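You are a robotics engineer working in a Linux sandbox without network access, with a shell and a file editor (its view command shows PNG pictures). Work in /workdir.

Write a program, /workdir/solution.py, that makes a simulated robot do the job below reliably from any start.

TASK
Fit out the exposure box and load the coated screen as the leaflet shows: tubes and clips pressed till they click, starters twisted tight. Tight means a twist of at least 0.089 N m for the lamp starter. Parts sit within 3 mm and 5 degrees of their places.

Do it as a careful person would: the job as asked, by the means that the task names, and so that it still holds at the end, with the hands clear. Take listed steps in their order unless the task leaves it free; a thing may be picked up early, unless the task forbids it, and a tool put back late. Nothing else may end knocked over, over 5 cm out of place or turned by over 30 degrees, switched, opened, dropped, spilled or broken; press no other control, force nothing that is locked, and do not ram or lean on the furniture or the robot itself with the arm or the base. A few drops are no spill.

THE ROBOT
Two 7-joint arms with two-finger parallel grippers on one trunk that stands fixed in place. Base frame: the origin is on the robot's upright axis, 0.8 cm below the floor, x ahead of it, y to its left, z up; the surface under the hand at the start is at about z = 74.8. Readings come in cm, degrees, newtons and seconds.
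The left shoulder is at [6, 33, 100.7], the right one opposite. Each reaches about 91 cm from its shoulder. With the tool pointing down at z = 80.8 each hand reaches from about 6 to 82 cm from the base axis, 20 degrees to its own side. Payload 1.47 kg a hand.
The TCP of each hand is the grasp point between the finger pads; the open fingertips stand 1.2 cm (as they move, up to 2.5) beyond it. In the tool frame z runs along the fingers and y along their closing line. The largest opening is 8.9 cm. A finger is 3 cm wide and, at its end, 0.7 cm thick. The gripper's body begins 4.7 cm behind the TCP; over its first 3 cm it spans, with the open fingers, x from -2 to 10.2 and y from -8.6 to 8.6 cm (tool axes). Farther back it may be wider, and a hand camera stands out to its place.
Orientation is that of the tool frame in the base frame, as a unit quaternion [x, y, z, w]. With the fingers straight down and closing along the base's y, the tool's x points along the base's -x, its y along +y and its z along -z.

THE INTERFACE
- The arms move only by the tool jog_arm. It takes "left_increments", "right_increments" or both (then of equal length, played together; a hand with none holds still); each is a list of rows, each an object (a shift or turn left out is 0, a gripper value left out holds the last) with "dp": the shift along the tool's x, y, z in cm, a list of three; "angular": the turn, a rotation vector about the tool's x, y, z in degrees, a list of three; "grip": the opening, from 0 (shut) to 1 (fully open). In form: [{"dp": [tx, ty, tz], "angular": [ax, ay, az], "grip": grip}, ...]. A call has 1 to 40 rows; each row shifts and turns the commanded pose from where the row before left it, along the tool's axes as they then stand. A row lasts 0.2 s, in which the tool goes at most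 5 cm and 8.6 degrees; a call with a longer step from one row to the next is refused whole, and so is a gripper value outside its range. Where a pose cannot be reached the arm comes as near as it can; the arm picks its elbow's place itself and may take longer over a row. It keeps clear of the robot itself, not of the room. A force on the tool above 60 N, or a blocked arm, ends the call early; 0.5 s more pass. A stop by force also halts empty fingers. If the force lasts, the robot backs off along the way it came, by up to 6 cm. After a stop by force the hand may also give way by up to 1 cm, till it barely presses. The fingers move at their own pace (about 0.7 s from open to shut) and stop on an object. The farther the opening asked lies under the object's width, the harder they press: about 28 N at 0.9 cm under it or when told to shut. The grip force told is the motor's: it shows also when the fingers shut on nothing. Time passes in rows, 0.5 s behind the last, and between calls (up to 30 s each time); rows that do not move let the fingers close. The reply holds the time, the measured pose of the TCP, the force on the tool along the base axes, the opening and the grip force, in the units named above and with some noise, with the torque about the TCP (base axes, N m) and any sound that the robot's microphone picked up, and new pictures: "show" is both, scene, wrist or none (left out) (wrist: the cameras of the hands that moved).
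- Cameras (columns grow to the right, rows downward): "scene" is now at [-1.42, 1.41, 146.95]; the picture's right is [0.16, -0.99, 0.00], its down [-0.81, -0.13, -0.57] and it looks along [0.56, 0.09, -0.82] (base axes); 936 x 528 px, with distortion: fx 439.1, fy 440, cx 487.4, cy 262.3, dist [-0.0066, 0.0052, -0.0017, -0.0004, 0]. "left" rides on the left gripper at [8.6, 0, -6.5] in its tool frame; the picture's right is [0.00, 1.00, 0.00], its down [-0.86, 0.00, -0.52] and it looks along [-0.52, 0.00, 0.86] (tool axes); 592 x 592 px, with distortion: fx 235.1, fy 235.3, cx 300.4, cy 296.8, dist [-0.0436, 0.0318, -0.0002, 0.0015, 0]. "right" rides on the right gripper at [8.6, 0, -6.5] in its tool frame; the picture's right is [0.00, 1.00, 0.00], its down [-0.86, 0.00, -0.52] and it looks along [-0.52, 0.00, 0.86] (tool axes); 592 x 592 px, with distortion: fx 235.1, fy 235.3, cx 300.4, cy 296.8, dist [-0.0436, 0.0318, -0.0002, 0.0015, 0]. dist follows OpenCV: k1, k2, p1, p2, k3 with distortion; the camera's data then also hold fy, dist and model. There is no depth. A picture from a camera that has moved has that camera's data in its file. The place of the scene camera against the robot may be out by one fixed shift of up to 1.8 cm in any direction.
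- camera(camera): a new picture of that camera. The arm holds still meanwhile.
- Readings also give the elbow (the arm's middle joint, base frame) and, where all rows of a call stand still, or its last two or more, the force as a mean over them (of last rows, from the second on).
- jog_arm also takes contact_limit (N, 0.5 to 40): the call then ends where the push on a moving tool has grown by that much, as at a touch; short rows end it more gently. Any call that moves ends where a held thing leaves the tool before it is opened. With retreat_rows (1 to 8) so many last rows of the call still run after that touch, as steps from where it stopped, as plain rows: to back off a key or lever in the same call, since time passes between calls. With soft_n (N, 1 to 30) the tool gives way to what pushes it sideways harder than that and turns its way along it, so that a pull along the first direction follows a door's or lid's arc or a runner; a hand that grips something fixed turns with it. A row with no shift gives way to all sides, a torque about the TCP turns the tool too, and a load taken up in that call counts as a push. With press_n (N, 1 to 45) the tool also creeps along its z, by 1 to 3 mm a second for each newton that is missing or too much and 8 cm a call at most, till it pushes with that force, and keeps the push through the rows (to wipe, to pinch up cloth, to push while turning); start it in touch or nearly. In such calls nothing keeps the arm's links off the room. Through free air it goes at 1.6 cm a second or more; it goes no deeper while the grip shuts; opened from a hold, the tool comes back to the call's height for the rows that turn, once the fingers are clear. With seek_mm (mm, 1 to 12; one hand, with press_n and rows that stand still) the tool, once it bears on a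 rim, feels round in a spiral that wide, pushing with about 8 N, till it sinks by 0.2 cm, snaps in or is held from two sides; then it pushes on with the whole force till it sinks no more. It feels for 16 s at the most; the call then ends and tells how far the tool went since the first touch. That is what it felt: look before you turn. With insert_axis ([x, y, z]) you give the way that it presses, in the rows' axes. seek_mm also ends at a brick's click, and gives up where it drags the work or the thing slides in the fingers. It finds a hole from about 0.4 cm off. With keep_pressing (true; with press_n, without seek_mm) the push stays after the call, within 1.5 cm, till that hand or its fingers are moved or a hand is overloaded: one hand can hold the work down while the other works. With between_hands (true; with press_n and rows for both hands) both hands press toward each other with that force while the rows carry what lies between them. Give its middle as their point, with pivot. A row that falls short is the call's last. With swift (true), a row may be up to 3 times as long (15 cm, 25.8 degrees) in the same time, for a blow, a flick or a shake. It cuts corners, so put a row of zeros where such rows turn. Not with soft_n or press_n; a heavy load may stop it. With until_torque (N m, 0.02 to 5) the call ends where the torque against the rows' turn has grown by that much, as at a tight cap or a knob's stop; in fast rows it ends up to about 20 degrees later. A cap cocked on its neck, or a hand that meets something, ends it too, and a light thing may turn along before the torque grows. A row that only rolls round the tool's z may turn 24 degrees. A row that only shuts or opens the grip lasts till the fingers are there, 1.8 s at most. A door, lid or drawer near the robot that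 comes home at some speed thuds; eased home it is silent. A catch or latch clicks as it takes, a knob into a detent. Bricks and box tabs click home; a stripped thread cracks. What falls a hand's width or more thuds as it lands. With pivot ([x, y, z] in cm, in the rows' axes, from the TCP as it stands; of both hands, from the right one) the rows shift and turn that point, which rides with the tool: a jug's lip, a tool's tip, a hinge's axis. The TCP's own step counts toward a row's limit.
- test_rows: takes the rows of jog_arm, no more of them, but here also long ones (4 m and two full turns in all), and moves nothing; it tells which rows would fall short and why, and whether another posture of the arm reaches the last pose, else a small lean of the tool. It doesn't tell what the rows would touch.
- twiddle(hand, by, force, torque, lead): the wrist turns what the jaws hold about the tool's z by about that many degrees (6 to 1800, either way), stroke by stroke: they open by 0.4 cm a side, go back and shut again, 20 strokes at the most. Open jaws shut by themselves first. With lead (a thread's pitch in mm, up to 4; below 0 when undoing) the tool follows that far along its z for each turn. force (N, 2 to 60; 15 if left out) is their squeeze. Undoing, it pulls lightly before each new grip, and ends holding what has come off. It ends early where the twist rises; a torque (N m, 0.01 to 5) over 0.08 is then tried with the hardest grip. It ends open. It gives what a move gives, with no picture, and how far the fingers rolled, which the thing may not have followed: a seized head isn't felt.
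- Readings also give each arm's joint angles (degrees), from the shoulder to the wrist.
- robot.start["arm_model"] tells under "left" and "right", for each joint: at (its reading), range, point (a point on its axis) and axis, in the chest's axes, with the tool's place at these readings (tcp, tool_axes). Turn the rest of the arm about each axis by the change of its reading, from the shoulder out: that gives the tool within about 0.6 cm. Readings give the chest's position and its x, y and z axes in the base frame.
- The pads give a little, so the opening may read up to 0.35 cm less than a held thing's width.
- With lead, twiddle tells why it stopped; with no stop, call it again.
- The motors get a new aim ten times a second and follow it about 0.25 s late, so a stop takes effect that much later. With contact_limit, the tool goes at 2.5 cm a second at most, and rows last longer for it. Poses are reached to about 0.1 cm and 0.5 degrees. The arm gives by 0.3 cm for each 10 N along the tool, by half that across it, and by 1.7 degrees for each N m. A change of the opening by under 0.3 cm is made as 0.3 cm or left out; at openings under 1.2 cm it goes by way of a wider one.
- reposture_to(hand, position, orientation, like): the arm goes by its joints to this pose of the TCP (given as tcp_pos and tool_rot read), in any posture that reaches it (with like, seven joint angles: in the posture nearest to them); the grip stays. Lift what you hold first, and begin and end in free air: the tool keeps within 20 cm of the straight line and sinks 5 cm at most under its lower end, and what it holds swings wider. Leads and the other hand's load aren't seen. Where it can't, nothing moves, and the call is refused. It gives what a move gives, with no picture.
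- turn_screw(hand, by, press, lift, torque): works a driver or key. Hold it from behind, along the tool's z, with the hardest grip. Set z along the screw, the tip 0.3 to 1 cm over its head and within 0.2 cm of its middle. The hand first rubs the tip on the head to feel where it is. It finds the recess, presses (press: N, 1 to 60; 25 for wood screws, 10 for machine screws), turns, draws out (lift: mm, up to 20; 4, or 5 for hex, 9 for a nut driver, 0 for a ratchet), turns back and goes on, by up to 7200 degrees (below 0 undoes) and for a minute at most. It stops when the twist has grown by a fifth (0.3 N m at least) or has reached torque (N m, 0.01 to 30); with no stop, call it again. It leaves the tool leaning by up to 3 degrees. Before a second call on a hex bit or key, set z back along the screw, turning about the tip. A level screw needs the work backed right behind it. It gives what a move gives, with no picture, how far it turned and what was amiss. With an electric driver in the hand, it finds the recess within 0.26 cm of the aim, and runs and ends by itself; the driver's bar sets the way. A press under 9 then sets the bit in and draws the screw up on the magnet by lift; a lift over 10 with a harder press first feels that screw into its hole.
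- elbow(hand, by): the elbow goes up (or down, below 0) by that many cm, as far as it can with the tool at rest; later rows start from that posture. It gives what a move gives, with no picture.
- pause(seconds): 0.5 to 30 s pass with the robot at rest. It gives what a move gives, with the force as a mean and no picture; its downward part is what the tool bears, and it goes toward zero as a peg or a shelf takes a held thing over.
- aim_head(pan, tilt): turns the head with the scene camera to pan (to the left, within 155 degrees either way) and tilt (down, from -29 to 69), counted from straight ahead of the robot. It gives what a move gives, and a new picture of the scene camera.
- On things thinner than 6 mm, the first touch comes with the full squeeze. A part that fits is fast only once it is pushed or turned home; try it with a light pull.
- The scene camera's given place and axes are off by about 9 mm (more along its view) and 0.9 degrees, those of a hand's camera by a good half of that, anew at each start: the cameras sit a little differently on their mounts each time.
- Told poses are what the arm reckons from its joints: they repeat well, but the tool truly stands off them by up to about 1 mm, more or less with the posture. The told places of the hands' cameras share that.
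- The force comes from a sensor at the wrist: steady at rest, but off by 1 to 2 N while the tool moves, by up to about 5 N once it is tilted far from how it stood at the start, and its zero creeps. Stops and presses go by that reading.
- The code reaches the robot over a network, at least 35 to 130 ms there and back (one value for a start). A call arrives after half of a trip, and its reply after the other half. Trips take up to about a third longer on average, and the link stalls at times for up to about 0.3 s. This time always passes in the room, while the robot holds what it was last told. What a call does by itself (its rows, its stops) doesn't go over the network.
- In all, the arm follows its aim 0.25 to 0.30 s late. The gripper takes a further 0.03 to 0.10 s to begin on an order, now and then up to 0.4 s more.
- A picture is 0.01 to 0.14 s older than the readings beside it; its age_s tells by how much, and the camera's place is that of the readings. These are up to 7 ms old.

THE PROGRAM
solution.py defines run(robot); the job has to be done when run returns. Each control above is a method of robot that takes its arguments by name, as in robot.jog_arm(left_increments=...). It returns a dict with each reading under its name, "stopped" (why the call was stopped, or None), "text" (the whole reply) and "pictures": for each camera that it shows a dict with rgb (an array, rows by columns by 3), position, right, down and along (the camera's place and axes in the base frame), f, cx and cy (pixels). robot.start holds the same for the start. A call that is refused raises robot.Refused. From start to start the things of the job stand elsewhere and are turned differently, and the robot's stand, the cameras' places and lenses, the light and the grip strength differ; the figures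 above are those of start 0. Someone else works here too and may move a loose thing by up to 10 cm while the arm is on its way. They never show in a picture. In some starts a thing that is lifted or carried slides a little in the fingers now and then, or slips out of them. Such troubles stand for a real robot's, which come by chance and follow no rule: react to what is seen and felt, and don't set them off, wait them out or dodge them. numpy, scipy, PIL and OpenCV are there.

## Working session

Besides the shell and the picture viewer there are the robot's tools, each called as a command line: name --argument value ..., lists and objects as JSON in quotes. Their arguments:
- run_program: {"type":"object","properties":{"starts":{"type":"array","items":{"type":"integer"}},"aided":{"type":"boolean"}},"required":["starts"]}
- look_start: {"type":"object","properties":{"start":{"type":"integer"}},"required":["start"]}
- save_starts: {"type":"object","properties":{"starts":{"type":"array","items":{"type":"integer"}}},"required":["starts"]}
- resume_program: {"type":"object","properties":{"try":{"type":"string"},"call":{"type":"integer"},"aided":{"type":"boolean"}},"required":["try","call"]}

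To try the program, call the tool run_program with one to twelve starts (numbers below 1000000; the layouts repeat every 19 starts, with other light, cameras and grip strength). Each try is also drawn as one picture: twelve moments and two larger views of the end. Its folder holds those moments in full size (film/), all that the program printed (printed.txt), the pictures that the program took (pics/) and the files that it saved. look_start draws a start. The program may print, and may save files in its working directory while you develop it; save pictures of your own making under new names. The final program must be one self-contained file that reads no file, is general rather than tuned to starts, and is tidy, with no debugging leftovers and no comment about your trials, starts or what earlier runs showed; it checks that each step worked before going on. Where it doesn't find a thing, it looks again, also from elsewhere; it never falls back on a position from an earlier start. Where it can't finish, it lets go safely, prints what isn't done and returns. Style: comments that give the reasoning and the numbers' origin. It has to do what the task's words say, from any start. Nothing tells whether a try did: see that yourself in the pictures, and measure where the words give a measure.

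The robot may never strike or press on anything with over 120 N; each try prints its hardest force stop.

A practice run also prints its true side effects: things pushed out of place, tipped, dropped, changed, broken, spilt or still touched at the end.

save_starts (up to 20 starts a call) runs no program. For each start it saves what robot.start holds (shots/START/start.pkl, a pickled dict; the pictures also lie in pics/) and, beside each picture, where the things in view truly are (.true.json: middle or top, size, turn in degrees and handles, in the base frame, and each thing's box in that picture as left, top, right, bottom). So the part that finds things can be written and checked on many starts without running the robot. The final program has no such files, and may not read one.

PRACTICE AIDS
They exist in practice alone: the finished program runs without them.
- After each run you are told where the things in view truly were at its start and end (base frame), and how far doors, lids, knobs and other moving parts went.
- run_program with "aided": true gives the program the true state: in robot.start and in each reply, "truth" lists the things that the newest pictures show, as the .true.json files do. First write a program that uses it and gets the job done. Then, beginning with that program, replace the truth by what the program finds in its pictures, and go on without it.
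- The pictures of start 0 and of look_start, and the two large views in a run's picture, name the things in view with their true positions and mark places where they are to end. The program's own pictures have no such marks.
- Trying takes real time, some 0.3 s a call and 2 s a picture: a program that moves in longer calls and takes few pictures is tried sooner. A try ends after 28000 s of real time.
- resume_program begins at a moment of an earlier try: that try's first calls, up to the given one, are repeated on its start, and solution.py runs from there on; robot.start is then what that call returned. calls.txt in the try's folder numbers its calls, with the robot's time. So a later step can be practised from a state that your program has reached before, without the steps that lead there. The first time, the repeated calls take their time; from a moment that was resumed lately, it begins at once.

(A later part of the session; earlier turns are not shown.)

View /workdir/runs/059_start170/film.png

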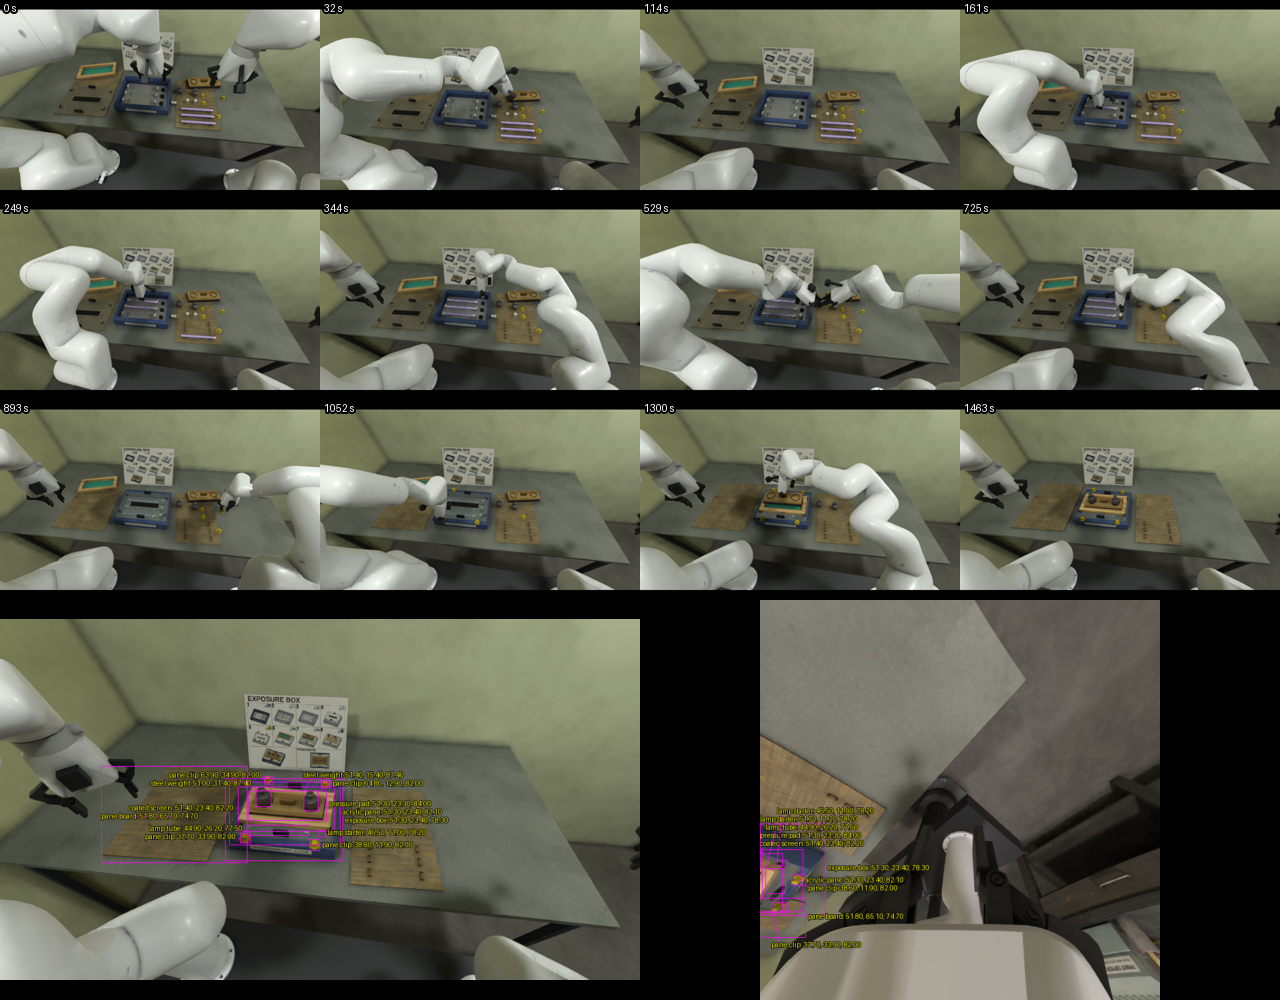

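```bash
cd /workdir && cat dev/p6_job.py | head -420
```

```text
# ---------------------------------------------------------------- the job

TIGHT = 0.089  # N m, from the task
TOUCH = 3.0  # N: a clear touch that shifts nothing
BEARABLE = 50  # N cm; a moment of 70 or more prises the fingers open
SEATED = 0.2  # cm: the task allows 0.3, and the cameras are good to about 0.1


class Job:
    """The work itself: looking, taking, placing and checking, and getting over mishaps."""

    def __init__(self, robot):
        self.robot = robot
        self.troubles = (Trouble, robot.Refused)
        self.arms = [Arm(robot, side) for side in ("left", "right")]
        self.bench = Bench()
        self.planner = Planner(self.bench, self.arms)
        self.focus = None  # where work was last done: the first place to look when something is amiss
        self.attempt = None  # the arm and the tool's pose of that work

    # -- getting about

    def other(self, arm):
        return self.arms[arm is self.arms[0]]

    def rest_pose(self, arm):
        """Out to its own side, where it is clear of the other arm and of the head's view."""
        return arm.polar(32, 45 * arm.sign, BENCH_GUESS + 32)

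    def park(self, arm):
        if norm(arm.pose.p - self.rest_pose(arm).p) > 3:
            self.swing_to(arm, self.rest_pose(arm))

    def travel(self, arm, goal, opening=None):
        """One arm works at a time, so the two cannot meet."""
        self.park(self.other(arm))
        self.swing_to(arm, goal, opening)
        # Passing the upright, the upper arm may turn over, which brings the first joint near its stop.
        if abs(arm.joints[2]) > 90 and not arm.part:
            self.unwind(arm)
            self.swing_to(arm, goal)

    def swing_to(self, arm, goal, opening=None):
        """An arm that ends farther off than its play and its load explain has run into a joint's stop."""
        pace = 0.5 if arm.part and arm.lever() > 5 else 1.0  # a jolt could prise it from the fingers
        for _ in range(3):
            arm.go(*self.planner.route(arm, goal), shift=pace * ROW_SHIFT, turning=pace * ROW_TURN, opening=opening)
            arm.raise_elbow()
            miss = arm.pose.step_to(goal)
            if norm(miss[:3]) < 1.5 and norm(miss[3:]) < 4:
                return
            self.unwind(arm)
        raise Trouble("the arm does not get where it should")

    def unwind(self, arm):
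        """Get the joints away from their stops. With the upper arm upright, that hardly moves the hand."""
        high = arm.polar(50, heading(arm.pose.p - arm.shoulder), self.bench.level + 31)
        arm.go(*self.planner.route(arm, high))
        with contextlib.suppress(self.robot.Refused):
            arm.reposture(high)

    # -- looking

    def looks(self, arm, poses):
        views = []
        for pose in poses:
            self.travel(arm, pose, FULL_OPENING)
            views.append(arm.look())
        return views

    def sweep(self, arm):
        """Four pictures from above that cover all that the arm can reach."""
        poses = [arm.polar(radius, outward * arm.sign, self.bench.level + 29, 180, 0, 25)
                 for radius, outward in ((52, -42), (60, -10), (58, 25), (37, 10))]
        return self.looks(arm, [pose for pose in poses if self.bench.room(hand_cloud(8.0), [pose])[0] > 2])

    def look_at_box(self, arm):
        return self.looks(arm, self.planner.viewpoints(arm, self.bench.box.pose([0, 0, 4]), 34))

    def glances(self):
        """Pictures of the whole bench, one by one as they are needed: from the head, then from the hands."""
        for aside, tilt in ((0, 48), (-20, 42), (20, 54)):
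            reply = self.robot.aim_head(pan=self.robot.start["head pan, tilt"][0] + aside, tilt=tilt)
            yield View(reply["pictures"]["scene"])
        for arm in () if self.bench.box else self.arms:
            yield from self.sweep(arm)

    def find_box(self):
        """A first place for the box and for the leaflet behind it, good to some 3 cm."""
        bench, leaflets = self.bench, []
        for view in self.glances():
            bench.box = bench.box or next(iter(bench.find(BOX, [view], 1, [0], (2, 2, 2, 1, 1, 4))), None)
            if bench.box:
                behind = ((bench.box.pose.p[0] + 10, 115), both(45, bench.box.pose.p[1]))
                leaflets = bench.find(LEAFLET, [view], 1, [0], (2, 2, 0.5, FIXED, FIXED, 6), behind)
                if leaflets:
                    break
        if not bench.box:
            raise Trouble("the exposure box is not to be seen")
        drop = (BENCH_GUESS - bench.level) * UP  # the head's camera knows its own height less well than that
        bench.fixtures += [leaflet.at(leaflet.pose.moved(drop)) for leaflet in leaflets]
        bench.box.pose = flat(bench.box.pose.p + drop, bench.box.pose.yaw)

    def calibrate(self, arm, views, sigma):
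        """Find how the hand's camera sits, and with that where the box truly is and which way round.

        The head's 3 cm are up to 32 pixels in these pictures."""
        box = self.bench.box
        box.pose, _ = fit(box, views, [], sigma, (32, 20, 14, 10, 6, 4), mount=arm.mount)
        box.pose = max((box.pose, box.pose @ flat(yaw=180)), key=lambda p: fit(box.at(p), views, [], sigma, (3, 2))[1])
        box.pose, share = fit(box, views, [], sigma, (3, 2, 2), mount=arm.mount)
        if share < SURE:
            raise Trouble(f"the {arm.side} camera does not make out the box")

    def survey(self):
        """Find the box, calibrate both hands' cameras on it, and find the parts in the same pictures."""
        for arm in reversed(self.arms):
            arm.reposture(self.rest_pose(arm))
        self.find_box()
        views, sigma = [], (2, 2, 2, FIXED, FIXED, 3)
        for arm in sorted(self.arms, key=lambda a: norm(a.shoulder - self.bench.box.pose.p)):
            own = self.look_at_box(arm) + self.sweep(arm)
            self.calibrate(arm, [v for v in own if v.sees(self.bench.box.pose.p, [])], sigma)
            views, sigma = views + own, (0.05, 0.05, 0.03, FIXED, FIXED, 0.1)  # the arms agree to a millimetre
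        self.bench.review(views)
        self.bench.note_spots()

    def look_again(self, kind):
        """Bring the picture of the bench up to date: first where work was last done, then everywhere."""
        bench = self.bench
        # A part may lie on a board, on the box's floor, on the pane or the pad, or on the guides of its seat.
        on_guides = (bench.base(kind).pose @ kind.seats[0]).p[2] - kind.rests[0].p[2] + kind.lead / 2
        tops = [on_guides] + [p.pose.p[2] + top for p in bench.fitted.values()
                              for under, top in ((PANE, 0.5), (PAD, 3.0)) if p.kind is under]
        grounds = [0.7 * BOARD, 1.5, 3.0, *np.unique(np.round(vec(*tops) - bench.level))]
        if self.focus is not None:
            arm = min(self.arms, key=lambda a: norm(a.shoulder - self.focus))
            views = self.looks(arm, self.planner.viewpoints(arm, vec(*self.focus[:2], bench.level + 3), 30))
            area = [both(14 + kind.size, middle) for middle in self.focus[:2]]  # someone may move a thing by 10 cm
            bench.review(views, grounds, area=area, tumbled=True)
        if bench.missing(kind):
            views = [view for arm in self.arms for view in self.look_at_box(arm) + self.sweep(arm)]
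            bench.review(views, grounds, least=LIKELY, tumbled=True)  # the closer look before taking it will tell

    def aside(self, arm, pose):
        """A pose 7 cm to one side: a picture from there and one from the pose itself give depth."""
        poses = [pose.moved(7 * k * unit(pose.R[:, 1] * LEVEL)) for k in SIDES]
        score = np.minimum(arm.solve(poses)[1], 20 * (self.bench.room(hand_cloud(6.0), poses) - 1.5))
        return poses[np.argmax(score)] if score.max() > -3 else pose

    # -- taking

    def locate(self, part, views):
        """Fix a loose part from the newest views. Tells whether it lay still, for someone may move it."""
        bench, before = self.bench, part.pose
        if len(outline(part, views[-1], bench.things(part))[0]) <= 12:  # something is in front of it
            return True
        pose, share = bench.refit(part, views[-1:], (0.5, 0.5, 0.1, 2, 2, 4), (9, 5, 3, 2))
        part.pose, still = pose, norm(pose.p - before.p) < 0.8
        if len(views) > 1 and share > PRESENT:
            # A wrong height, too, makes it seem to move, but then one pose suits both views. The screen may
            # have been dragged onto a board, which from so near shifts its edges by up to 14 pixels.
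            jointly = bench.measure(part, views, (14, 9, 6, 4, 3, 2, 2) if part.kind is SCREEN else (4, 3, 2, 2))
            still = still or jointly > share
            part.pose, share = (part.pose, jointly - 0.05) if still else (pose, share)
        if share < PRESENT:
            bench.forget(part)
            raise Trouble(f"the {part.kind.name} is not where it was")
        return still

    def pick(self, part, take, put):
        """Take a part, unless it lies so differently from what was thought that a new plan is needed."""
        arm, hold = take.arm, take.hold
        tool = take.pose @ hold.tool
        part.pose, self.focus, self.attempt = take.pose, take.pose.p, (arm, tool)
        clear = self.bench.top_of(part) + 1.2
        high = max(clear + 2, 9)  # over every loose part, wherever someone may have put it
        self.travel(arm, self.aside(arm, self.bench.over(tool, high)), take.opening)
        views = [arm.look()]
        self.locate(part, views)
        arm.go(self.bench.over(part.pose @ hold.tool, high), shift=2.0)
        self.descend(arm, self.bench.over(part.pose @ hold.tool, clear))
        views.append(arm.look())
        still = self.locate(part, views)
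        if not still or norm(part.pose.p - take.pose.p) > 1.0 or angle_between(part.pose.axis, take.pose.axis) > 8:
            return False
        tool = part.pose @ hold.tool
        arm.settle(self.bench.over(tool, clear - 0.7))
        arm.tare()
        self.descend(arm, tool.moved(0.25 * UP))
        arm.settle(tool)
        if arm.push[2] > 1.5:  # a fingertip is on a board's edge, and would drag the board as it closes
            arm.relax()
            arm.nudge(0.15 * UP)
        self.close_on(arm, part, hold)
        self.bench.loose.remove(part)
        if hold in DRAGGING:
            return True
        if part.kind is PANE:
            self.tip_up(arm, min(take.tip, put.tip), take.slide)
        arm.go(arm.pose.moved(4 * UP), shift=1.0)
        part.weight = max(-arm.push[2], 0) * (0.6 if part.tip else 1)  # a lid's far edge bears the rest
        if arm.lever() > 5:  # it will sag, and the way must allow for that
            self.measure_grasp(arm)
        return True

    def tip_up(self, arm, steepest, slide):
        """Weigh the pane while its far edge still rests, and tip it up till the fingers can bear its leverage.

        Its middle lies 10.7 cm from the pads, 8 degrees below the level."""
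        part, level = arm.part, arm.part.pose
        arm.nudge(0.8 * UP)
        about_edge = 100 * arm.moment + np.cross(arm.pose.p - level(HINGE * LEVEL), arm.push)
        weight = max(about_edge @ level.R[:, 0] / HINGE[1], 1.0)
        part.tip = np.clip(np.degrees(np.arccos(min(BEARABLE / (10.7 * weight), 1))) - 8, 0, steepest)
        if part.tip:
            self.tip(arm, level, part.tip, slide)

    def tip(self, arm, level, degrees, slide=0.0):
        """Turn the held pane like a lid, till it stands at that angle over its level pose."""
        now = angle_between(arm.part.pose.axis, level.axis)
        angles = np.linspace(now, degrees, 2 + int(abs(now - degrees) / 2))
        arm.go(*(level @ tipped(angle, slide) @ arm.grasp.inv() for angle in angles), shift=1.0)

    def descend(self, arm, pose):
        """Go gently, and back out if anything is in the way. A tipped pane may come to rest on its far edge."""
        start = arm.pose
        arm.go(pose, shift=0.5, turning=4.0, contact_limit=5 + (arm.part.weight if arm.part and arm.part.tip else 0))
        if norm(arm.pose.p - pose.p) > 0.5:
            arm.go(start, shift=1.0)
            raise Trouble("something is in the hand's way")

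    def close_on(self, arm, part, hold):
        """Shut the fingers; the opening must then be the part's width, but for the 0.35 cm that the pads give."""
        opening = arm.width
        arm.grip(0)
        if abs(arm.width - hold.width) > 0.4:
            arm.grip(opening)
            raise Trouble(f"the fingers did not close on the {part.kind.name}")
        grasp = arm.pose.inv() @ part.pose
        pinched = grasp(hold.tool(PINCH))
        arm.part, arm.hold, arm.grasp = part, hold, grasp.moved([0, -pinched[1], 0])  # the pads centre it

    def measure_grasp(self, arm, suspect=False):
        """See how the part sits in the fingers now. Returns the picture, with the part as cover."""
        view, part = arm.look(), arm.part
        part.pose = fit_in_hand(part, arm.pose, view, self.bench.things(), suspect)
        arm.grasp = arm.pose.inv() @ part.pose
        view.hand.append(part.at(part.pose))
        return view

    def hand_over(self, giver, hold):
        """Pass a starter between the hands, from a crosswise hold to one from its end or back.

        The two tools meet in a V in front of the chest, each on its own half of the starter."""
        taker, part = self.other(giver), giver.part
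        across = giver if giver.hold is CROSSWISE else taker
        meeting = aimed([45, 0, self.bench.level + 21], -90 * across.sign, (0, -48)) @ CROSSWISE.tool.inv()
        self.travel(giver, meeting @ giver.hold.tool)
        self.focus = meeting.p
        self.measure_grasp(giver)
        slid = (giver.hold.tool @ giver.grasp).p
        if norm(slid) > 0.6:  # too little of it would be left for the taker
            raise Trouble("the starter has slid in the fingers")
        # Along the starter the taker keeps 0.08 cm more from the giver's fingers, wherever the starter is.
        tool = giver.pose @ giver.hold.tool.inv() @ Pose([*slid[:2], 0.08]) @ hold.tool
        if hold is CROSSWISE:
            tool = tool.moved(-0.16 * meeting.axis)
        way_in = tool.axis if hold is CROSSWISE else -meeting.axis
        self.swing_to(taker, tool.moved(-9 * way_in), hold.width + 1.4)
        taker.settle(tool.moved(-3 * way_in))
        self.descend(taker, tool)
        self.close_on(taker, part, hold)
        giver.let_go()
        giver.grip(hold.width + 1.2)
        giver.go(giver.pose.moved(-6 * giver.pose.axis if giver is across else 6 * meeting.axis), shift=1.5)

    # -- placing

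    def hover(self, put, goal, lead, again=False):
        """Bring the held part to just over the place where its guides begin; return the tool's last pose.

        goal() gives the part's pose in its place, by what is known at the time."""
        bench, arm, part = self.bench, put.arm, put.arm.part

        def above(height):
            """A heavy pane keeps its far edge down; 2.5 degrees raise its tab by 1 cm."""
            return (goal() @ tipped(2.5 * height) if part.tip else goal().moved(height * UP)) @ arm.grasp.inv()

        self.focus, self.attempt, views = goal().p, (arm, goal() @ arm.hold.tool), []
        if not again:
            pose = goal().moved((lead + 3) * UP) @ tipped(part.tip, put.slide) @ arm.grasp.inv()
            self.travel(arm, bench.over(pose, 9.2, arm.grasp(part.cloud)))
        if part.tip:
            self.tip(arm, goal(), 10, put.slide)
        for height in (lead + 3.0, lead + 0.5):
            if views or again:
                self.descend(arm, above(height))
            views.append(self.measure_grasp(arm, again))
            if bench.box.hull.distance(bench.box.pose.local(goal().p)) < 3:
                bench.follow_box(views)
        arm.settle(above(0.7 if part.tip else height))
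        arm.tare()
        arm.clicked = False
        return above(0)

    def feel_for_hole(self, arm, force):
        """Whether the part sank into a hole nearby, or proved to be in one."""
        reply = arm.jog([STILL] * 3, press_n=force, seek_mm=4, insert_axis=(-UP @ arm.pose.R).tolist())
        arm.jog([STILL] * 2)
        return "sank" in (reply["stopped"] or "")

    def push_home(self, arm, tool):
        """A push fit may need up to 42 N. It gets what it needs in stages, all under the robot's stop at 60."""
        arm.press(tool, 16)
        for force in (26, 35, 44, 52):
            if not arm.clicked and arm.push[2] > 8:
                arm.shove(force)
        return arm.clicked

    def seat_tube(self, arm, tool):
        """Between its two holders there is only 0.15 cm of play; on top of one it stops 1.9 cm high."""
        return arm.press(tool, TOUCH) < 1.0 and arm.press(tool, 2 * TOUCH) < 0.4

    def click_in(self, arm, tube):
        """Press a tube home from above with the shut fingertips; between the pads it would slide at 28 N."""
        clear = arm.pose
        tool = self.bench.over(tube.pose @ arm.hold.tool, self.bench.top_of(tube), hand_cloud(0.0))
        arm.grip(0)
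        arm.settle(tool.moved(0.5 * UP))
        arm.tare()
        self.push_home(arm, tool)
        arm.relax()
        arm.go(clear, shift=1.0)
        if not arm.clicked:
            raise Trouble("the tube does not click")

    def seat_clip(self, arm, tool):
        """Its hole is tight; on top of the stud it stops 1 cm high."""
        if arm.press(tool, TOUCH) > 0.6 and not arm.clicked:
            self.feel_for_hole(arm, 12)
        return arm.pose.p[2] - tool.p[2] < 0.85 and self.push_home(arm, tool)

    def seat_starter(self, arm, tool):
        """A bayonet: a quarter turn clockwise to a stop, turned on till the twist is well over TIGHT.

        Upside down, a starter turns freely."""
        if arm.press(tool, TOUCH) > 0.2 and not self.feel_for_hole(arm, 8):
            return False
        part, start, turned, twist = arm.part, arm.pose, 0.0, 0.0
        for _ in range(70):
            if turned > 120 or (turned > 80 and twist > 2 * TIGHT):
                break
            # Against the stop each degree adds 0.6 N m, so the steps are small where it may come.
            near_stop = turned > 86 and (turned < 93 or twist > 0.35 * TIGHT)
            spin = vec(0, 0, 0, 0, 0, -0.6 if near_stop else -8 if turned < 76 else -3)
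            if start.step_to(arm.pose)[5] < -40 and not self.planner.allows(arm, arm.pose.nudged(spin, part.pose.p)):
                self.wind_back(arm, start)
            before, step = arm.pose, arm.pose.step_to(arm.pose.nudged(spin, part.pose.p))
            arm.nudge(step[:3] + 0.7 * (arm.push - 4 * UP) / STIFFNESS, step[3:])
            turned -= before.step_to(arm.pose)[5]
            twist = (arm.moment + np.cross(arm.pose.p - part.pose.p, arm.push) / 100)[2]
            self.twists = getattr(self, "twists", []) + ["%.0f:%.2f" % (turned, twist)]  #DEV
        # It would turn as freely on the socket's rim, but there it stands 0.5 cm higher.
        part.upside_down = twist < 0.4 * TIGHT and arm.pose.p[2] - tool.p[2] < 0.3
        return twist > 1.15 * TIGHT

    def wind_back(self, arm, start):
        """Take a new grip on a half-turned starter, with the hand as it was at the start."""
        arm.relax()
        back, part = arm.pose.step_to(start)[5], arm.let_go()
        arm.grip(arm.hold.width + 0.6)
        arm.go(*(arm.pose.nudged(vec(0, 0, 0, 0, 0, back * k / 12), part.pose.p) for k in range(1, 13)))
        part.pose = part.pose.nudged(vec(0, 0, 0, 0, 0, back))
        self.close_on(arm, part, arm.hold)

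    def lay_in(self, arm, tool):
        """The pane, screen, pad and weights lie loose between guides, with about 0.15 cm of play.

        What has come down on a low guide slips off it when it is moved round in a small ring. The pad's
        guides are high enough to be felt. A weight is left alone once it is in, or it would drag the pad."""
        kind, force = arm.part.kind, arm.part.weight + TOUCH / 2
        high = arm.press(tool, force)
        if high > min(kind.lead, 0.8) + 0.3:
            return False
        # Out to a little more than the play, once round in seven steps, and back to the middle.
        for k, radius in enumerate([0, 0] if kind is PAD else [0.1, 0.16] + [0.22] * 7 + [0.12] * 3 + [0, 0]):
            miss = flat(tool.p, 52 * k)([radius, 0, 0]) - arm.pose.p
            if kind is WEIGHT and (-miss[2] < max(0.18, high - 0.18) or norm(arm.push[:2]) > 0.6 * force):
                break
            arm.nudge(miss * LEVEL + (arm.push - force * UP) / STIFFNESS)
            self.twists = getattr(self, "twists", []) + ["%.2f:%.1f/%.1f" % (arm.pose.p[2] - tool.p[2], norm(arm.push[:2]), arm.push[2])]  #DEV
        return arm.pose.p[2] - tool.p[2] < 0.45

    def release(self, arm, opening):
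        """Open and rise straight up; the part is a loose thing again till it has been checked."""
        arm.relax()
        part = arm.let_go()
        self.bench.loose.append(part)
        arm.grip(opening)
        arm.go(self.bench.over(arm.pose, self.bench.top_of(part) + 1.5), shift=1.0)
        return part

    def set_down(self, put):
        """Lay a part down on the way, pressing just enough to be sure that it rests."""
        arm = put.arm
        arm.press(self.hover(put, lambda: put.pose, 0.6), arm.part.weight + TOUCH / 2)
        return self.release(arm, put.opening)

    def drag(self, put):
        """Bring the screen nearer, with the held end 1.3 cm up so that it passes over a board's edge."""
        arm, start = put.arm, put.arm.part.pose
        self.focus = put.pose.p
        way = [start @ swung(angle) for angle in np.linspace(0, wrap(put.pose.yaw - start.yaw), 12)] + [put.pose]
        first, *others = (pose @ swung(0, 2.5) @ arm.grasp.inv() for pose in way)
        arm.go(first, shift=0.5)
        arm.go(*others, contact_limit=6)
        arm.go(arm.part.pose @ swung(0, -2.2) @ arm.grasp.inv(), shift=0.3, contact_limit=6)
```

```bash
cd /workdir && cat dev/p6_job.py | tail -n +421
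```

```text
        self.release(arm, put.opening)

    def turn_over(self, arm):
        """Lay an upside-down starter on the board, to be taken by its other end."""
        self.hand_over(arm, CROSSWISE)
        put = self.planner.put_down(self.other(arm))
        if not put:
            raise Trouble("there is no place to lay the starter down")
        part = self.set_down(put)
        part.pose, part.ends_known, part.upside_down = part.pose @ END_FOR_END, True, False

    def place(self, put, seat):
        """Fit the held part into a seat; it counts as fitted only once that has been heard, felt or seen."""
        arm, bench = put.arm, self.bench
        part, kind, base = arm.part, arm.part.kind, bench.base(arm.part.kind)
        within = base.pose.inv() @ put.pose
        fasten = {TUBE: self.seat_tube, STARTER: self.seat_starter, CLIP: self.seat_clip}.get(kind)
        # The first try aims nearer to the box's middle than the base lies, so that the play of stacked parts
        # does not add up. The last two aim off along the tool's x, the way that the camera judges worst.
        inward = 0.6 * (bench.box.pose.p - base.pose.p) * LEVEL
        bias = 0.07 if kind is WEIGHT else 0  # by so much a weight is nearer to the hand's camera than it looks
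        for tries, off in enumerate((0, 0, 0.15, -0.15)):
            tool = self.hover(put, lambda: base.pose @ within, kind.lead, again=tries > 0)
            tool = tool.moved((off - bias) * unit(tool.R[:, 0] * LEVEL) + inward * (tries == 0))
            if (fasten(arm, tool) or self.holds_fast(arm, tool)) if fasten else self.lay_in(arm, tool):
                break
            if not part.tip:
                arm.go(arm.pose.moved((kind.lead + 3) * UP), shift=0.5)
            if part.upside_down:
                self.turn_over(arm)
                return
        else:
            raise Trouble(f"the {kind.name} does not go home")
        self.release(arm, put.opening)
        part.pose = base.pose @ within
        if kind is TUBE and not arm.clicked:
            self.click_in(arm, part)
        if not fasten:  # the others have told by a click or by their twist that they are home
            self.check_laid(arm, part, within)
        bench.loose.remove(part)
        bench.fitted[seat] = part

    def holds_fast(self, arm, tool):
        """Whether a part is home after all: it clicks as the push eases, or sits low and stands a light pull."""
        arm.relax()
        for _ in range(5 if arm.pose.p[2] - tool.p[2] < 0.35 else 0):
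            if arm.clicked or arm.push[2] < -2.5:
                arm.nudge(arm.push / STIFFNESS)
                return True
            arm.bear(-1.5)
        return arm.clicked

    def check_laid(self, arm, part, within):
        """Measure the part against its seat from two sides. If it is off it stays loose, to be taken again."""
        views = [arm.look()]
        raised = self.bench.over(arm.pose.moved(4 * UP), 13)
        arm.go(raised, self.aside(arm, raised), shift=2.0)
        views.append(arm.look())
        self.bench.follow_box(views)
        base = self.bench.base(part.kind)
        if base.kind is PAD:  # it lies loose itself
            base.pose = fit(base, views, self.bench.things(), (0.1, 0.1, FIXED, FIXED, FIXED, 0.3))[0]
        if not self.bench.lies_at(part, base.pose @ within, views, SEATED):
            raise Trouble(f"the {part.kind.name} is not in its place")

    # -- the whole

    def empty_hands(self):
        """Put down whatever is held: on a known level spot, or else gently on what lies below."""
        for arm in self.arms:
            with contextlib.suppress(*self.troubles):
                put = arm.part and self.planner.put_down(arm)
                if put and not arm.part.tip:
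                    self.set_down(put)
            if arm.part:
                part, self.focus = arm.part, arm.part.pose.p
                with contextlib.suppress(*self.troubles):
                    arm.go(arm.pose.moved(UP * (self.bench.level - arm.pose.p[2])), shift=0.3, contact_limit=TOUCH)
                    if part.tip:
                        self.tip(arm, part.pose @ tipped(-angle_between(part.pose.axis, UP)), 1)
                    self.release(arm, arm.width + 1.0)

    def deliver(self, move):
        """What is left of a move once its part is held."""
        if move.put.arm is not move.take.arm:
            self.hand_over(move.take.arm, move.put.hold)
        if move.seat:
            self.place(move.put, move.seat)
        elif move.put.hold in DRAGGING:
            self.drag(move.put)
        else:
            self.set_down(move.put)

    def fit_all(self, kind):
        """One step of the leaflet. After any mishap: hands empty, look again, plan again.

        A part needs 4 moves at the most. Four times that, or mishap upon mishap, means that it cannot be done."""
        bench, moves, mishaps, replans, unsure = self.bench, 0, 0, 0, False
        while bench.empty_seats(kind):
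            moves += 1
            if moves > 16 * len(kind.seats) or mishaps > 4 + 2 * len(kind.seats):
                raise Trouble(f"not every {kind.name} can be fitted")
            try:
                if unsure or bench.missing(kind) == len(bench.empty_seats(kind)):
                    self.look_again(kind)
                unsure = False
                move = self.planner.next_move(kind)
                replans = 0 if self.pick(move.part, move.take, move.put) else replans + 1
                if not replans:
                    self.deliver(move)
                elif replans > 2:
                    raise Trouble(f"the {kind.name} seems to lie differently at each look")
            except self.troubles as trouble:
                print(f"Looking again, since {trouble}.")
                if self.attempt and mishaps:  # a first mishap is put down to chance
                    self.planner.failures.append(self.attempt)
                self.empty_hands()
                if getattr(trouble, "place", None) is not None:
                    self.focus = trouble.place
                mishaps, replans, unsure = mishaps + 1, 0, True

    def inspect(self):
        """A last look from three sides at all that is not under the pane, against the task's 0.3 cm."""
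        bench = self.bench
        views = self.look_at_box(min(self.arms, key=lambda arm: norm(arm.shoulder - bench.box.pose.p)))
        bench.follow_box(views)
        for seat, part in list(bench.fitted.items()):
            if ORDER.index(part.kind) > ORDER.index(PANE) and not bench.lies_at(part, part.pose, views, 0.3):
                bench.loose.append(bench.fitted.pop(seat))

    def do_all(self):
        self.survey()
        for kind in ORDER:
            self.fit_all(kind)
        self.inspect()
        for _ in range(2):
            if self.bench.empty_seats(WEIGHT) and not self.bench.empty_seats(PAD):  # a lean shows only from the side
                self.fit_all(WEIGHT)
                self.inspect()

    def finish(self):
        """Let go, take the hands away, and tell what is not done."""
        self.empty_hands()
        for arm in self.arms:
            with contextlib.suppress(*self.troubles):
                self.park(arm)
        undone = [f"{len(seats)} x {kind.name}" for kind in ORDER if (seats := self.bench.empty_seats(kind))]
        print(f"Not fitted: {', '.join(undone)}." if undone else "All parts are fitted.")


def run(robot):
    job = Job(robot)
    try:
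        job.do_all()
    except Exception as trouble:  # whatever ends the job, the robot must still let go and report
        print(f"Stopped, since {trouble}.")
    job.finish()
```

```bash
cd /workdir && python3 - <<'E'
import re
L=[l.split() for l in open('runs/059_start170/calls.txt')]
t=0; out=[]
for l in L:
    d=float(l[1])-t; t=float(l[1])
    out.append(('%s:'%l[0] if int(l[0])%10==0 else '')+'%.1f'%d+('' if l[3]=='jog_arm' else l[3][0]))
print(' '.join(out))
E
cat runs/059_start170/pics/007_left.json | head -c 900; ls runs/059_start170/pics/*.png | xargs -n1 basename | sed 's/.png//;s/_left/L/;s/_right/R/;s/_scene/S/' | sort -n | tr '\n' ' '
```

```text
3.5r 3.7r 1.1a 7.5 0.8 4.8 0.8 3.7 0.8 10:4.2 0.8 3.1 0.8 3.3 0.8 2.6 0.8 4.2 6.9 20:0.8 6.2 1.6e 0.8 4.4 0.9 4.8 0.8 3.1 0.8 30:3.4 0.8 2.7 0.8 27.9 7.1 0.8 1.5 2.6 0.8 40:1.1 0.8 0.8 1.2 1.4 0.8 0.9 0.8 1.2 1.6 50:3.8 0.8 2.6 0.8 1.1 0.8 0.8 1.2 1.2 1.2 60:1.2 1.2 1.2 1.2 1.2 1.2 1.2 1.2 1.3 1.2 70:1.2 1.2 1.2 1.2 1.0 1.4 1.2 1.2 1.2 1.2 80:1.2 1.2 1.2 1.3 1.1 1.3 1.2 4.0 1.2 1.2 90:1.0 4.3 0.8 1.4 2.8 0.8 1.1 0.8 0.8 1.3 100:1.4 0.8 0.8 0.8 1.2 1.6 3.6 0.8 2.6 0.8 110:1.1 0.8 0.8 1.2 1.2 1.2 1.2 1.2 1.3 1.2 120:1.2 1.2 1.2 1.2 1.2 1.2 1.2 1.2 1.2 1.0 130:1.4 1.2 1.2 0.8 0.8 1.2 1.2 1.2 1.2 1.3 140:1.1 1.1 4.0 0.8 1.4 2.6 0.8 1.1 0.8 0.8 150:1.2 1.5 0.7 0.9 0.8 1.2 1.6 3.8 0.8 2.8 160:0.9 1.5 1.2 1.2 1.2 1.2 1.2 1.2 1.2 1.2 170:1.2 1.2 1.2 1.3 1.2 1.2 1.2 1.2 1.2 1.2 180:1.0 1.4 8.7 5.6 0.8 1.4 2.2 0.8 1.1 0.8 190:0.8 1.2 1.5 0.7 0.9 0.8 1.2 1.6 2.8 0.8 200:3.4 0.8 1.1 0.8 0.8 1.3 1.2 1.2 1.2 1.2 210:1.2 1.2 1.2 1.2 1.2 1.2 1.2 1.2 1.2 1.3 220:1.2 1.2 1.2 1.2 1.2 1.2 1.2 1.3 1.2 1.2 230:1.2 1.2 1.2 1.3 1.2 1.2 1.2 1.2 1.2 1.2 240:1.2 1.2 1.3 1.2 1.2 1.2 1.2 1.2 1.2 1.3 250:1.2 1.2 1.2 1.2 1.0 1.2 9.4 6.8 0.8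 1.5 260:2.2 0.8 1.1 0.8 0.8 1.2 1.4 0.8 0.8 0.8 270:1.2 1.6 2.8 0.8 3.4 0.9 1.1 0.8 0.8 1.3 280:1.2 1.2 1.2 1.2 1.2 1.2 1.2 1.2 1.2 1.2 290:1.2 1.2 1.2 1.2 1.3 1.2 1.2 1.2 1.2 1.2 300:1.2 1.2 1.3 1.2 1.2 1.0 1.4 2.9 0.8 1.5 310:2.6 0.8 1.1 1.2 1.6 1.0 0.8 0.8 1.0 1.6 320:6.6 0.9 5.0 1.1e 3.2 0.8 0.8 2.0 1.0 1.0 330:1.6 5.0 2.4 1.0e 0.8 3.4 0.8 1.3 0.8 0.8 340:1.2 1.2 1.2 1.2 1.2 1.2 1.2 1.2 1.2 1.2 350:1.2 1.2 1.2 1.3 1.2 1.2 1.2 1.2 1.2 1.2 360:1.2 1.2 1.3 1.2 1.2 1.2 1.2 1.2 1.2 1.2 370:1.2 1.3 1.2 1.2 1.2 1.2 1.2 1.4 1.2 1.2 380:1.3 1.2 1.2 1.2 1.2 1.2 2.2 4.6 1.4e 0.8 390:4.9 3.0 0.8 0.8 1.8 1.2 1.0 1.4 9.0 8.6 400:1.4e 0.8 3.6 0.8 0.9 0.8 0.8 1.2 1.2 1.2 410:1.2 1.2 1.2 1.2 1.2 1.0 1.4 7.3 0.8 1.5 420:2.6 0.8 1.1 0.8 0.8 1.2 1.6 0.8 0.8 0.8 430:1.2 1.6 3.8 0.8 5.1 3.0 0.8 0.8 1.8 1.0 440:1.4 1.6 5.0 1.4e 2.3 1.2e 0.8 3.5 0.8 1.2 450:0.8 0.8 1.2 1.2 1.2 1.2 1.2 1.2 6.8 1.0 460:1.2 1.2 1.3 1.2 1.2 1.2 1.2 1.2 1.2 1.2 470:1.2 1.2 1.3 1.2 1.2 1.2 1.2 1.2 1.2 1.0 480:1.2 7.9 1.5e 2.4 0.8 2.0 2.4 0.8 2.1 0.8 490:0.9 1.2 1.6 0.8 0.8 0.8 1.2 1.2 5.8 1.6 500:0.8 6.5 5.4 0.8 2.1 0.8 1.4 0.8 1.2 1.2 510:1.2 1.2 1.2 1.2 1.2 1.3 1.2 1.1 1.3 1.2 520:1.2 1.2 1.2 1.2 1.2 1.2 1.2 1.2 1.2 1.2 530:1.0 1.4 0.8 2.1 0.8 6.3 0.8 1.5 2.8 0.8 540:10.2 4.4 0.8 1.6 3.0 0.8 1.4 0.8 0.9 1.2 550:1.2 0.8 0.8 1.0 1.0 1.6 4.2 0.8 2.0 0.8 560:1.3 0.8 0.8 1.3 1.2 1.2 1.2 1.2 1.2 1.2 570:1.2 1.2 1.2 1.2 1.2 1.2 1.2 1.2 4.0 1.2 580:1.2 1.3 1.0 1.2 8.8 8.7 0.9 0.8 1.4 2.8 590:0.8 1.2 0.8 0.8 1.2 1.2 0.9 0.9 0.9 1.0 600:1.6 5.2 0.9 2.0 0.8 1.3 0.8 0.8 1.2 1.2 610:1.2 1.2 1.2 1.2 2.2 1.0 1.2 1.3 1.2 1.2 620:1.2 1.2 1.2 1.2 1.0 1.2 6.8 0.8 1.6 2.8 630:0.8 1.3 0.8 0.8 1.2 1.2 0.8 0.8 0.8 1.0 640:1.6 5.6 0.8 1.9 0.8 1.3 0.8 0.8 1.2 1.2 650:1.2 1.2 4.8 1.0 1.2 1.2 1.2 1.2 1.2 1.2 660:4.0 4.0 4.0 2.0 1.2 1.2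 1.2 1.2 1.2 1.2 670:1.2 2.4 1.0 0.8 2.3 0.8 1.5 1.2 1.3 1.2 680:1.2 4.2 1.0 1.0 1.2 4.7 1.5e 4.7 0.9 1.4 690:2.6 0.8 5.1 8.2 0.8 1.4 2.8 0.8 1.2 0.8 700:0.8 1.2 1.3 0.9 0.8 0.8 1.0 1.6 3.0 0.8 710:2.2 0.8 1.3 0.8 0.9 1.2 1.2 1.2 1.2 1.2 720:3.2 1.1 1.2 1.2 1.2 1.2 1.2 1.2 1.2 4.0 730:4.0 1.2 1.2 1.2 1.2 1.0 1.3 4.8 0.7 1.5 740:2.6 0.9 1.8 1.2 1.4 0.8 0.8 0.8 1.2 1.6 750:0.8 9.3 5.6 1.0 1.9 0.8 1.5 0.8 0.8 1.2 760:1.2 1.2 1.2 1.2 1.2 1.2 1.2 1.2 1.2 1.2 770:1.2 1.2 1.2 1.2 1.2 1.2 1.2 1.3 1.2 1.2 780:1.2 1.2 1.0 1.2 0.8 2.0 0.8 5.6 5.2 0.8 790:1.5 1.6 0.8 1.2 0.8 0.8 1.2 1.6 1.0 0.8 800:0.9 1.2 1.6 4.2 0.8 2.1 0.9 1.5 0.8 0.8 810:1.2 1.2 1.4 1.2 1.2 1.2 1.2 1.2 1.2 1.2 820:1.2 1.2 1.2 1.2 1.2 1.2 1.3 1.8 1.4 0.8 830:2.0 0.8 9.9 1.2e 5.8 0.8 1.5 1.4 0.8 1.1 840:0.8 0.8 1.2 1.6 0.8 0.8 0.8 1.0 1.6 3.9 850:0.8 2.1 0.8 1.6 0.8 0.8 1.2 1.4 1.2 1.2 860:1.2 1.2 1.2 1.2 1.2 1.0 1.4 0.8 2.1 0.8 870:6.5 0.8 1.4 1.7 0.8 1.1 0.8 0.8 1.2 1.4 880:0.8 0.8 0.8 1.0 1.6 3.0 0.8 2.4 0.8 1.7 890:0.8 0.8 1.2 1.2 1.2 1.3 1.2 1.2 1.2 1.0 900:1.4 0.8 2.0 0.8 6.0 0.8 5.0 0.9 3.0 0.8 910:6.3
{"position": [39.86, 17.89, 109.02], "right": [-0.4094, 0.9123, 0.0022], "down": [0.7778, 0.3477, 0.5235], "along": [0.4768, 0.216, -0.852], "f": 235.1, "cx": 300.4, "cy": 296.8, "fy": 235.3, "dist": [-0.0436, 0.0318, -0.0002, 0.0015, 0], "model": "radial", "age_s": 0.037}000L 000R 000S 004S 007L 010L 012L 015L 018L 021L 023L 028R 032R 035R 038R 040R 043R 045R 050L 053L 067L 070L 114L 118L 131L 133L 170L 174L 187L 189L 216R 219R 232R 234R 295L 298L 310L 313L 347L 350L 361L 375R 377R 432R 445L 447L 463L 466L 479L 492R 494R 532L 535L 549L 552L 554L 582L 584L 586L 589L 592R 595R 608R 610R 639L 642L 654L 656L 680L 683L 695L 697L 727L 729L 743R 746R 749L 752L 764L 766L 794L 797L 806L 809L 812L 841L 843L 846R 849R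 862R 864R 887R 889R 893L 896L 909L 911L 926L 928L 930L 933L 945L 947L 960L 962L 965L 967L 969L 
```

```bash
cd /workdir; ls runs/059_start170/film; python3 - <<'E'
import glob,re
for f in sorted(glob.glob('runs/05[39]_start*/calls.txt')):
    L=[l.split() for l in open(f)]; T=[0]+[float(l[1]) for l in L]; D=[round(b-a,1) for a,b in zip(T,T[1:])]
    runs=[]; i=1
    while i<len(D)-1:
        if 3.9<=D[i]<=4.2 and 1.1<=D[i-1]<=1.4 and 1.1<=D[i-2]<=1.4 and 1.1<=D[i-3]<=1.4:
            j=i
            while 3.9<=D[j]<=4.3: j+=1
            runs.append('%d:%dx>%.1f'%(i+1,j-i,D[j])); i=j
        i+=1
    print(f.split('/')[1], ' '.join(runs))
E
cat dev/sheet.py; python3 dev/sheet.py runs/059_start170 727 766 3 420
```

```text
00_0s.png
01_32s.png
02_114s.png
03_161s.png
04_249s.png
05_344s.png
06_529s.png
07_725s.png
08_893s.png
09_1052s.png
10_1300s.png
11_1463s.png
053_start152 492:3x>1.3 531:3x>1.3 577:3x>1.3 620:3x>1.3
053_start153 551:1x>1.2 623:1x>1.2 693:1x>1.1
053_start154 113:1x>0.8
053_start155 85:1x>0.9 536:3x>1.2 578:3x>1.3 658:2x>1.3 733:3x>1.3
053_start156 181:1x>1.2 429:3x>1.1 468:3x>1.2 510:3x>1.2 581:3x>1.1
053_start157 113:1x>0.8 516:2x>1.2 555:2x>1.2 601:3x>1.2 679:3x>1.3
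053_start158 86:1x>1.2 90:1x>0.9 143:1x>1.3 549:3x>1.3 591:3x>1.3 635:3x>1.2 711:3x>1.2
053_start159 144:1x>1.2 202:1x>1.2 486:3x>1.2 530:2x>1.2 571:3x>1.2 644:3x>1.2
053_start160 87:2x>1.3 144:2x>1.2 444:3x>1.1 488:3x>1.3 532:3x>1.2 580:3x>1.2
053_start161 531:1x>1.2 573:1x>1.1 634:1x>1.2 696:1x>1.0 704:1x>1.2
053_start162 137:2x>1.2 193:1x>1.2 568:2x>1.2 612:3x>1.2 653:3x>1.2 696:3x>1.2
053_start163 260:1x>0.9 651:1x>0.8
059_start164 
059_start165 87:3x>1.2 147:2x>1.2 205:2x>1.2 613:2x>1.3 656:1x>1.2 699:3x>1.3
059_start166 116:1x>0.8 386:1x>1.2 460:2x>1.2
059_start167 
059_start168 381:1x>0.9 416:1x>1.3 457:1x>1.2
059_start169 129:2x>1.2 587:1x>1.2 630:1x>1.2 699:1x>1.3 772:1x>1.2 776:1x>0.8
059_start170 87:1x>1.2 142:1x>0.8 578:1x>1.2 660:3x>2.0 681:1x>1.0 729:2x>1.2
059_start171 86:1x>0.9 461:2x>1.3 510:2x>1.3 550:3x>1.3 619:2x>1.3
059_start172 533:2x>1.2 570:3x>1.2 643:3x>1.2 718:2x>1.2
059_start173 113:1x>0.7
059_start174 75:1x>0.8 128:2x>1.2 540:1x>1.2 574:3x>1.2 618:2x>1.1 689:1x>1.1
059_start175 
"""sheet.py folder first last [cols size] -> tmp/a.png of the pics numbered first..last"""
import sys,glob,os,json,cv2,numpy as np
d,a,b=sys.argv[1],int(sys.argv[2]),int(sys.argv[3]); cols=int(sys.argv[4]) if len(sys.argv)>4 else 5; sz=int(sys.argv[5]) if len(sys.argv)>5 else 300
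F=sorted((int(os.path.basename(f).split('_')[0]),f) for f in glob.glob(d+'/pics/*.png')); I=[]
for n,f in F:
    if a<=n<=b:
        im=cv2.resize(cv2.imread(f),(sz,sz),interpolation=cv2.INTER_AREA); j=json.load(open(f[:-3]+'json'))
        cv2.putText(im,'%s %s'%(os.path.basename(f)[:-4],np.round(j['position']).astype(int)),(3,14),0,.45,(0,255,255),1); I.append(im)
I+=[I[0]*0]*(-len(I)%cols)
cv2.imwrite('/workdir/tmp/a.png',np.vstack([np.hstack(I[k:k+cols]) for k in range(0,len(I),cols)]))
```

View /workdir/tmp/a.png

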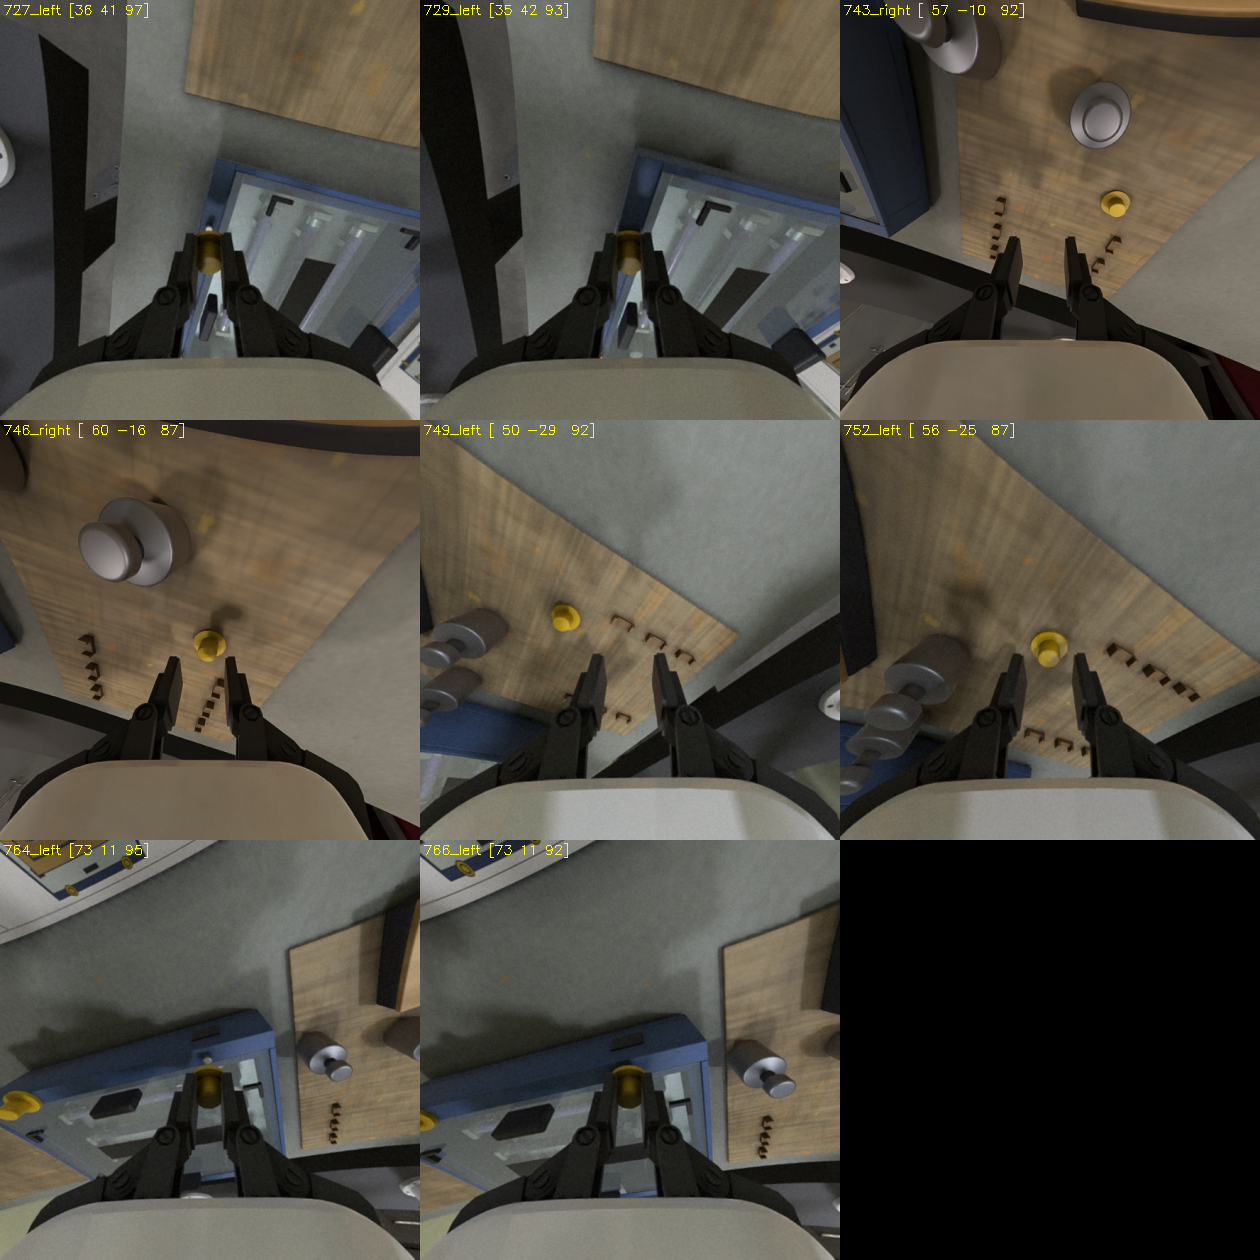

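```bash
cd /workdir; cmp solution.py tmp/solution_059.py && awk 'length>120' solution.py | wc -l; grep -n -i -E "open\(|pickle|truth|#DEV|start [0-9]|run [0-9]|trial" solution.py | head
```

```text
0
```

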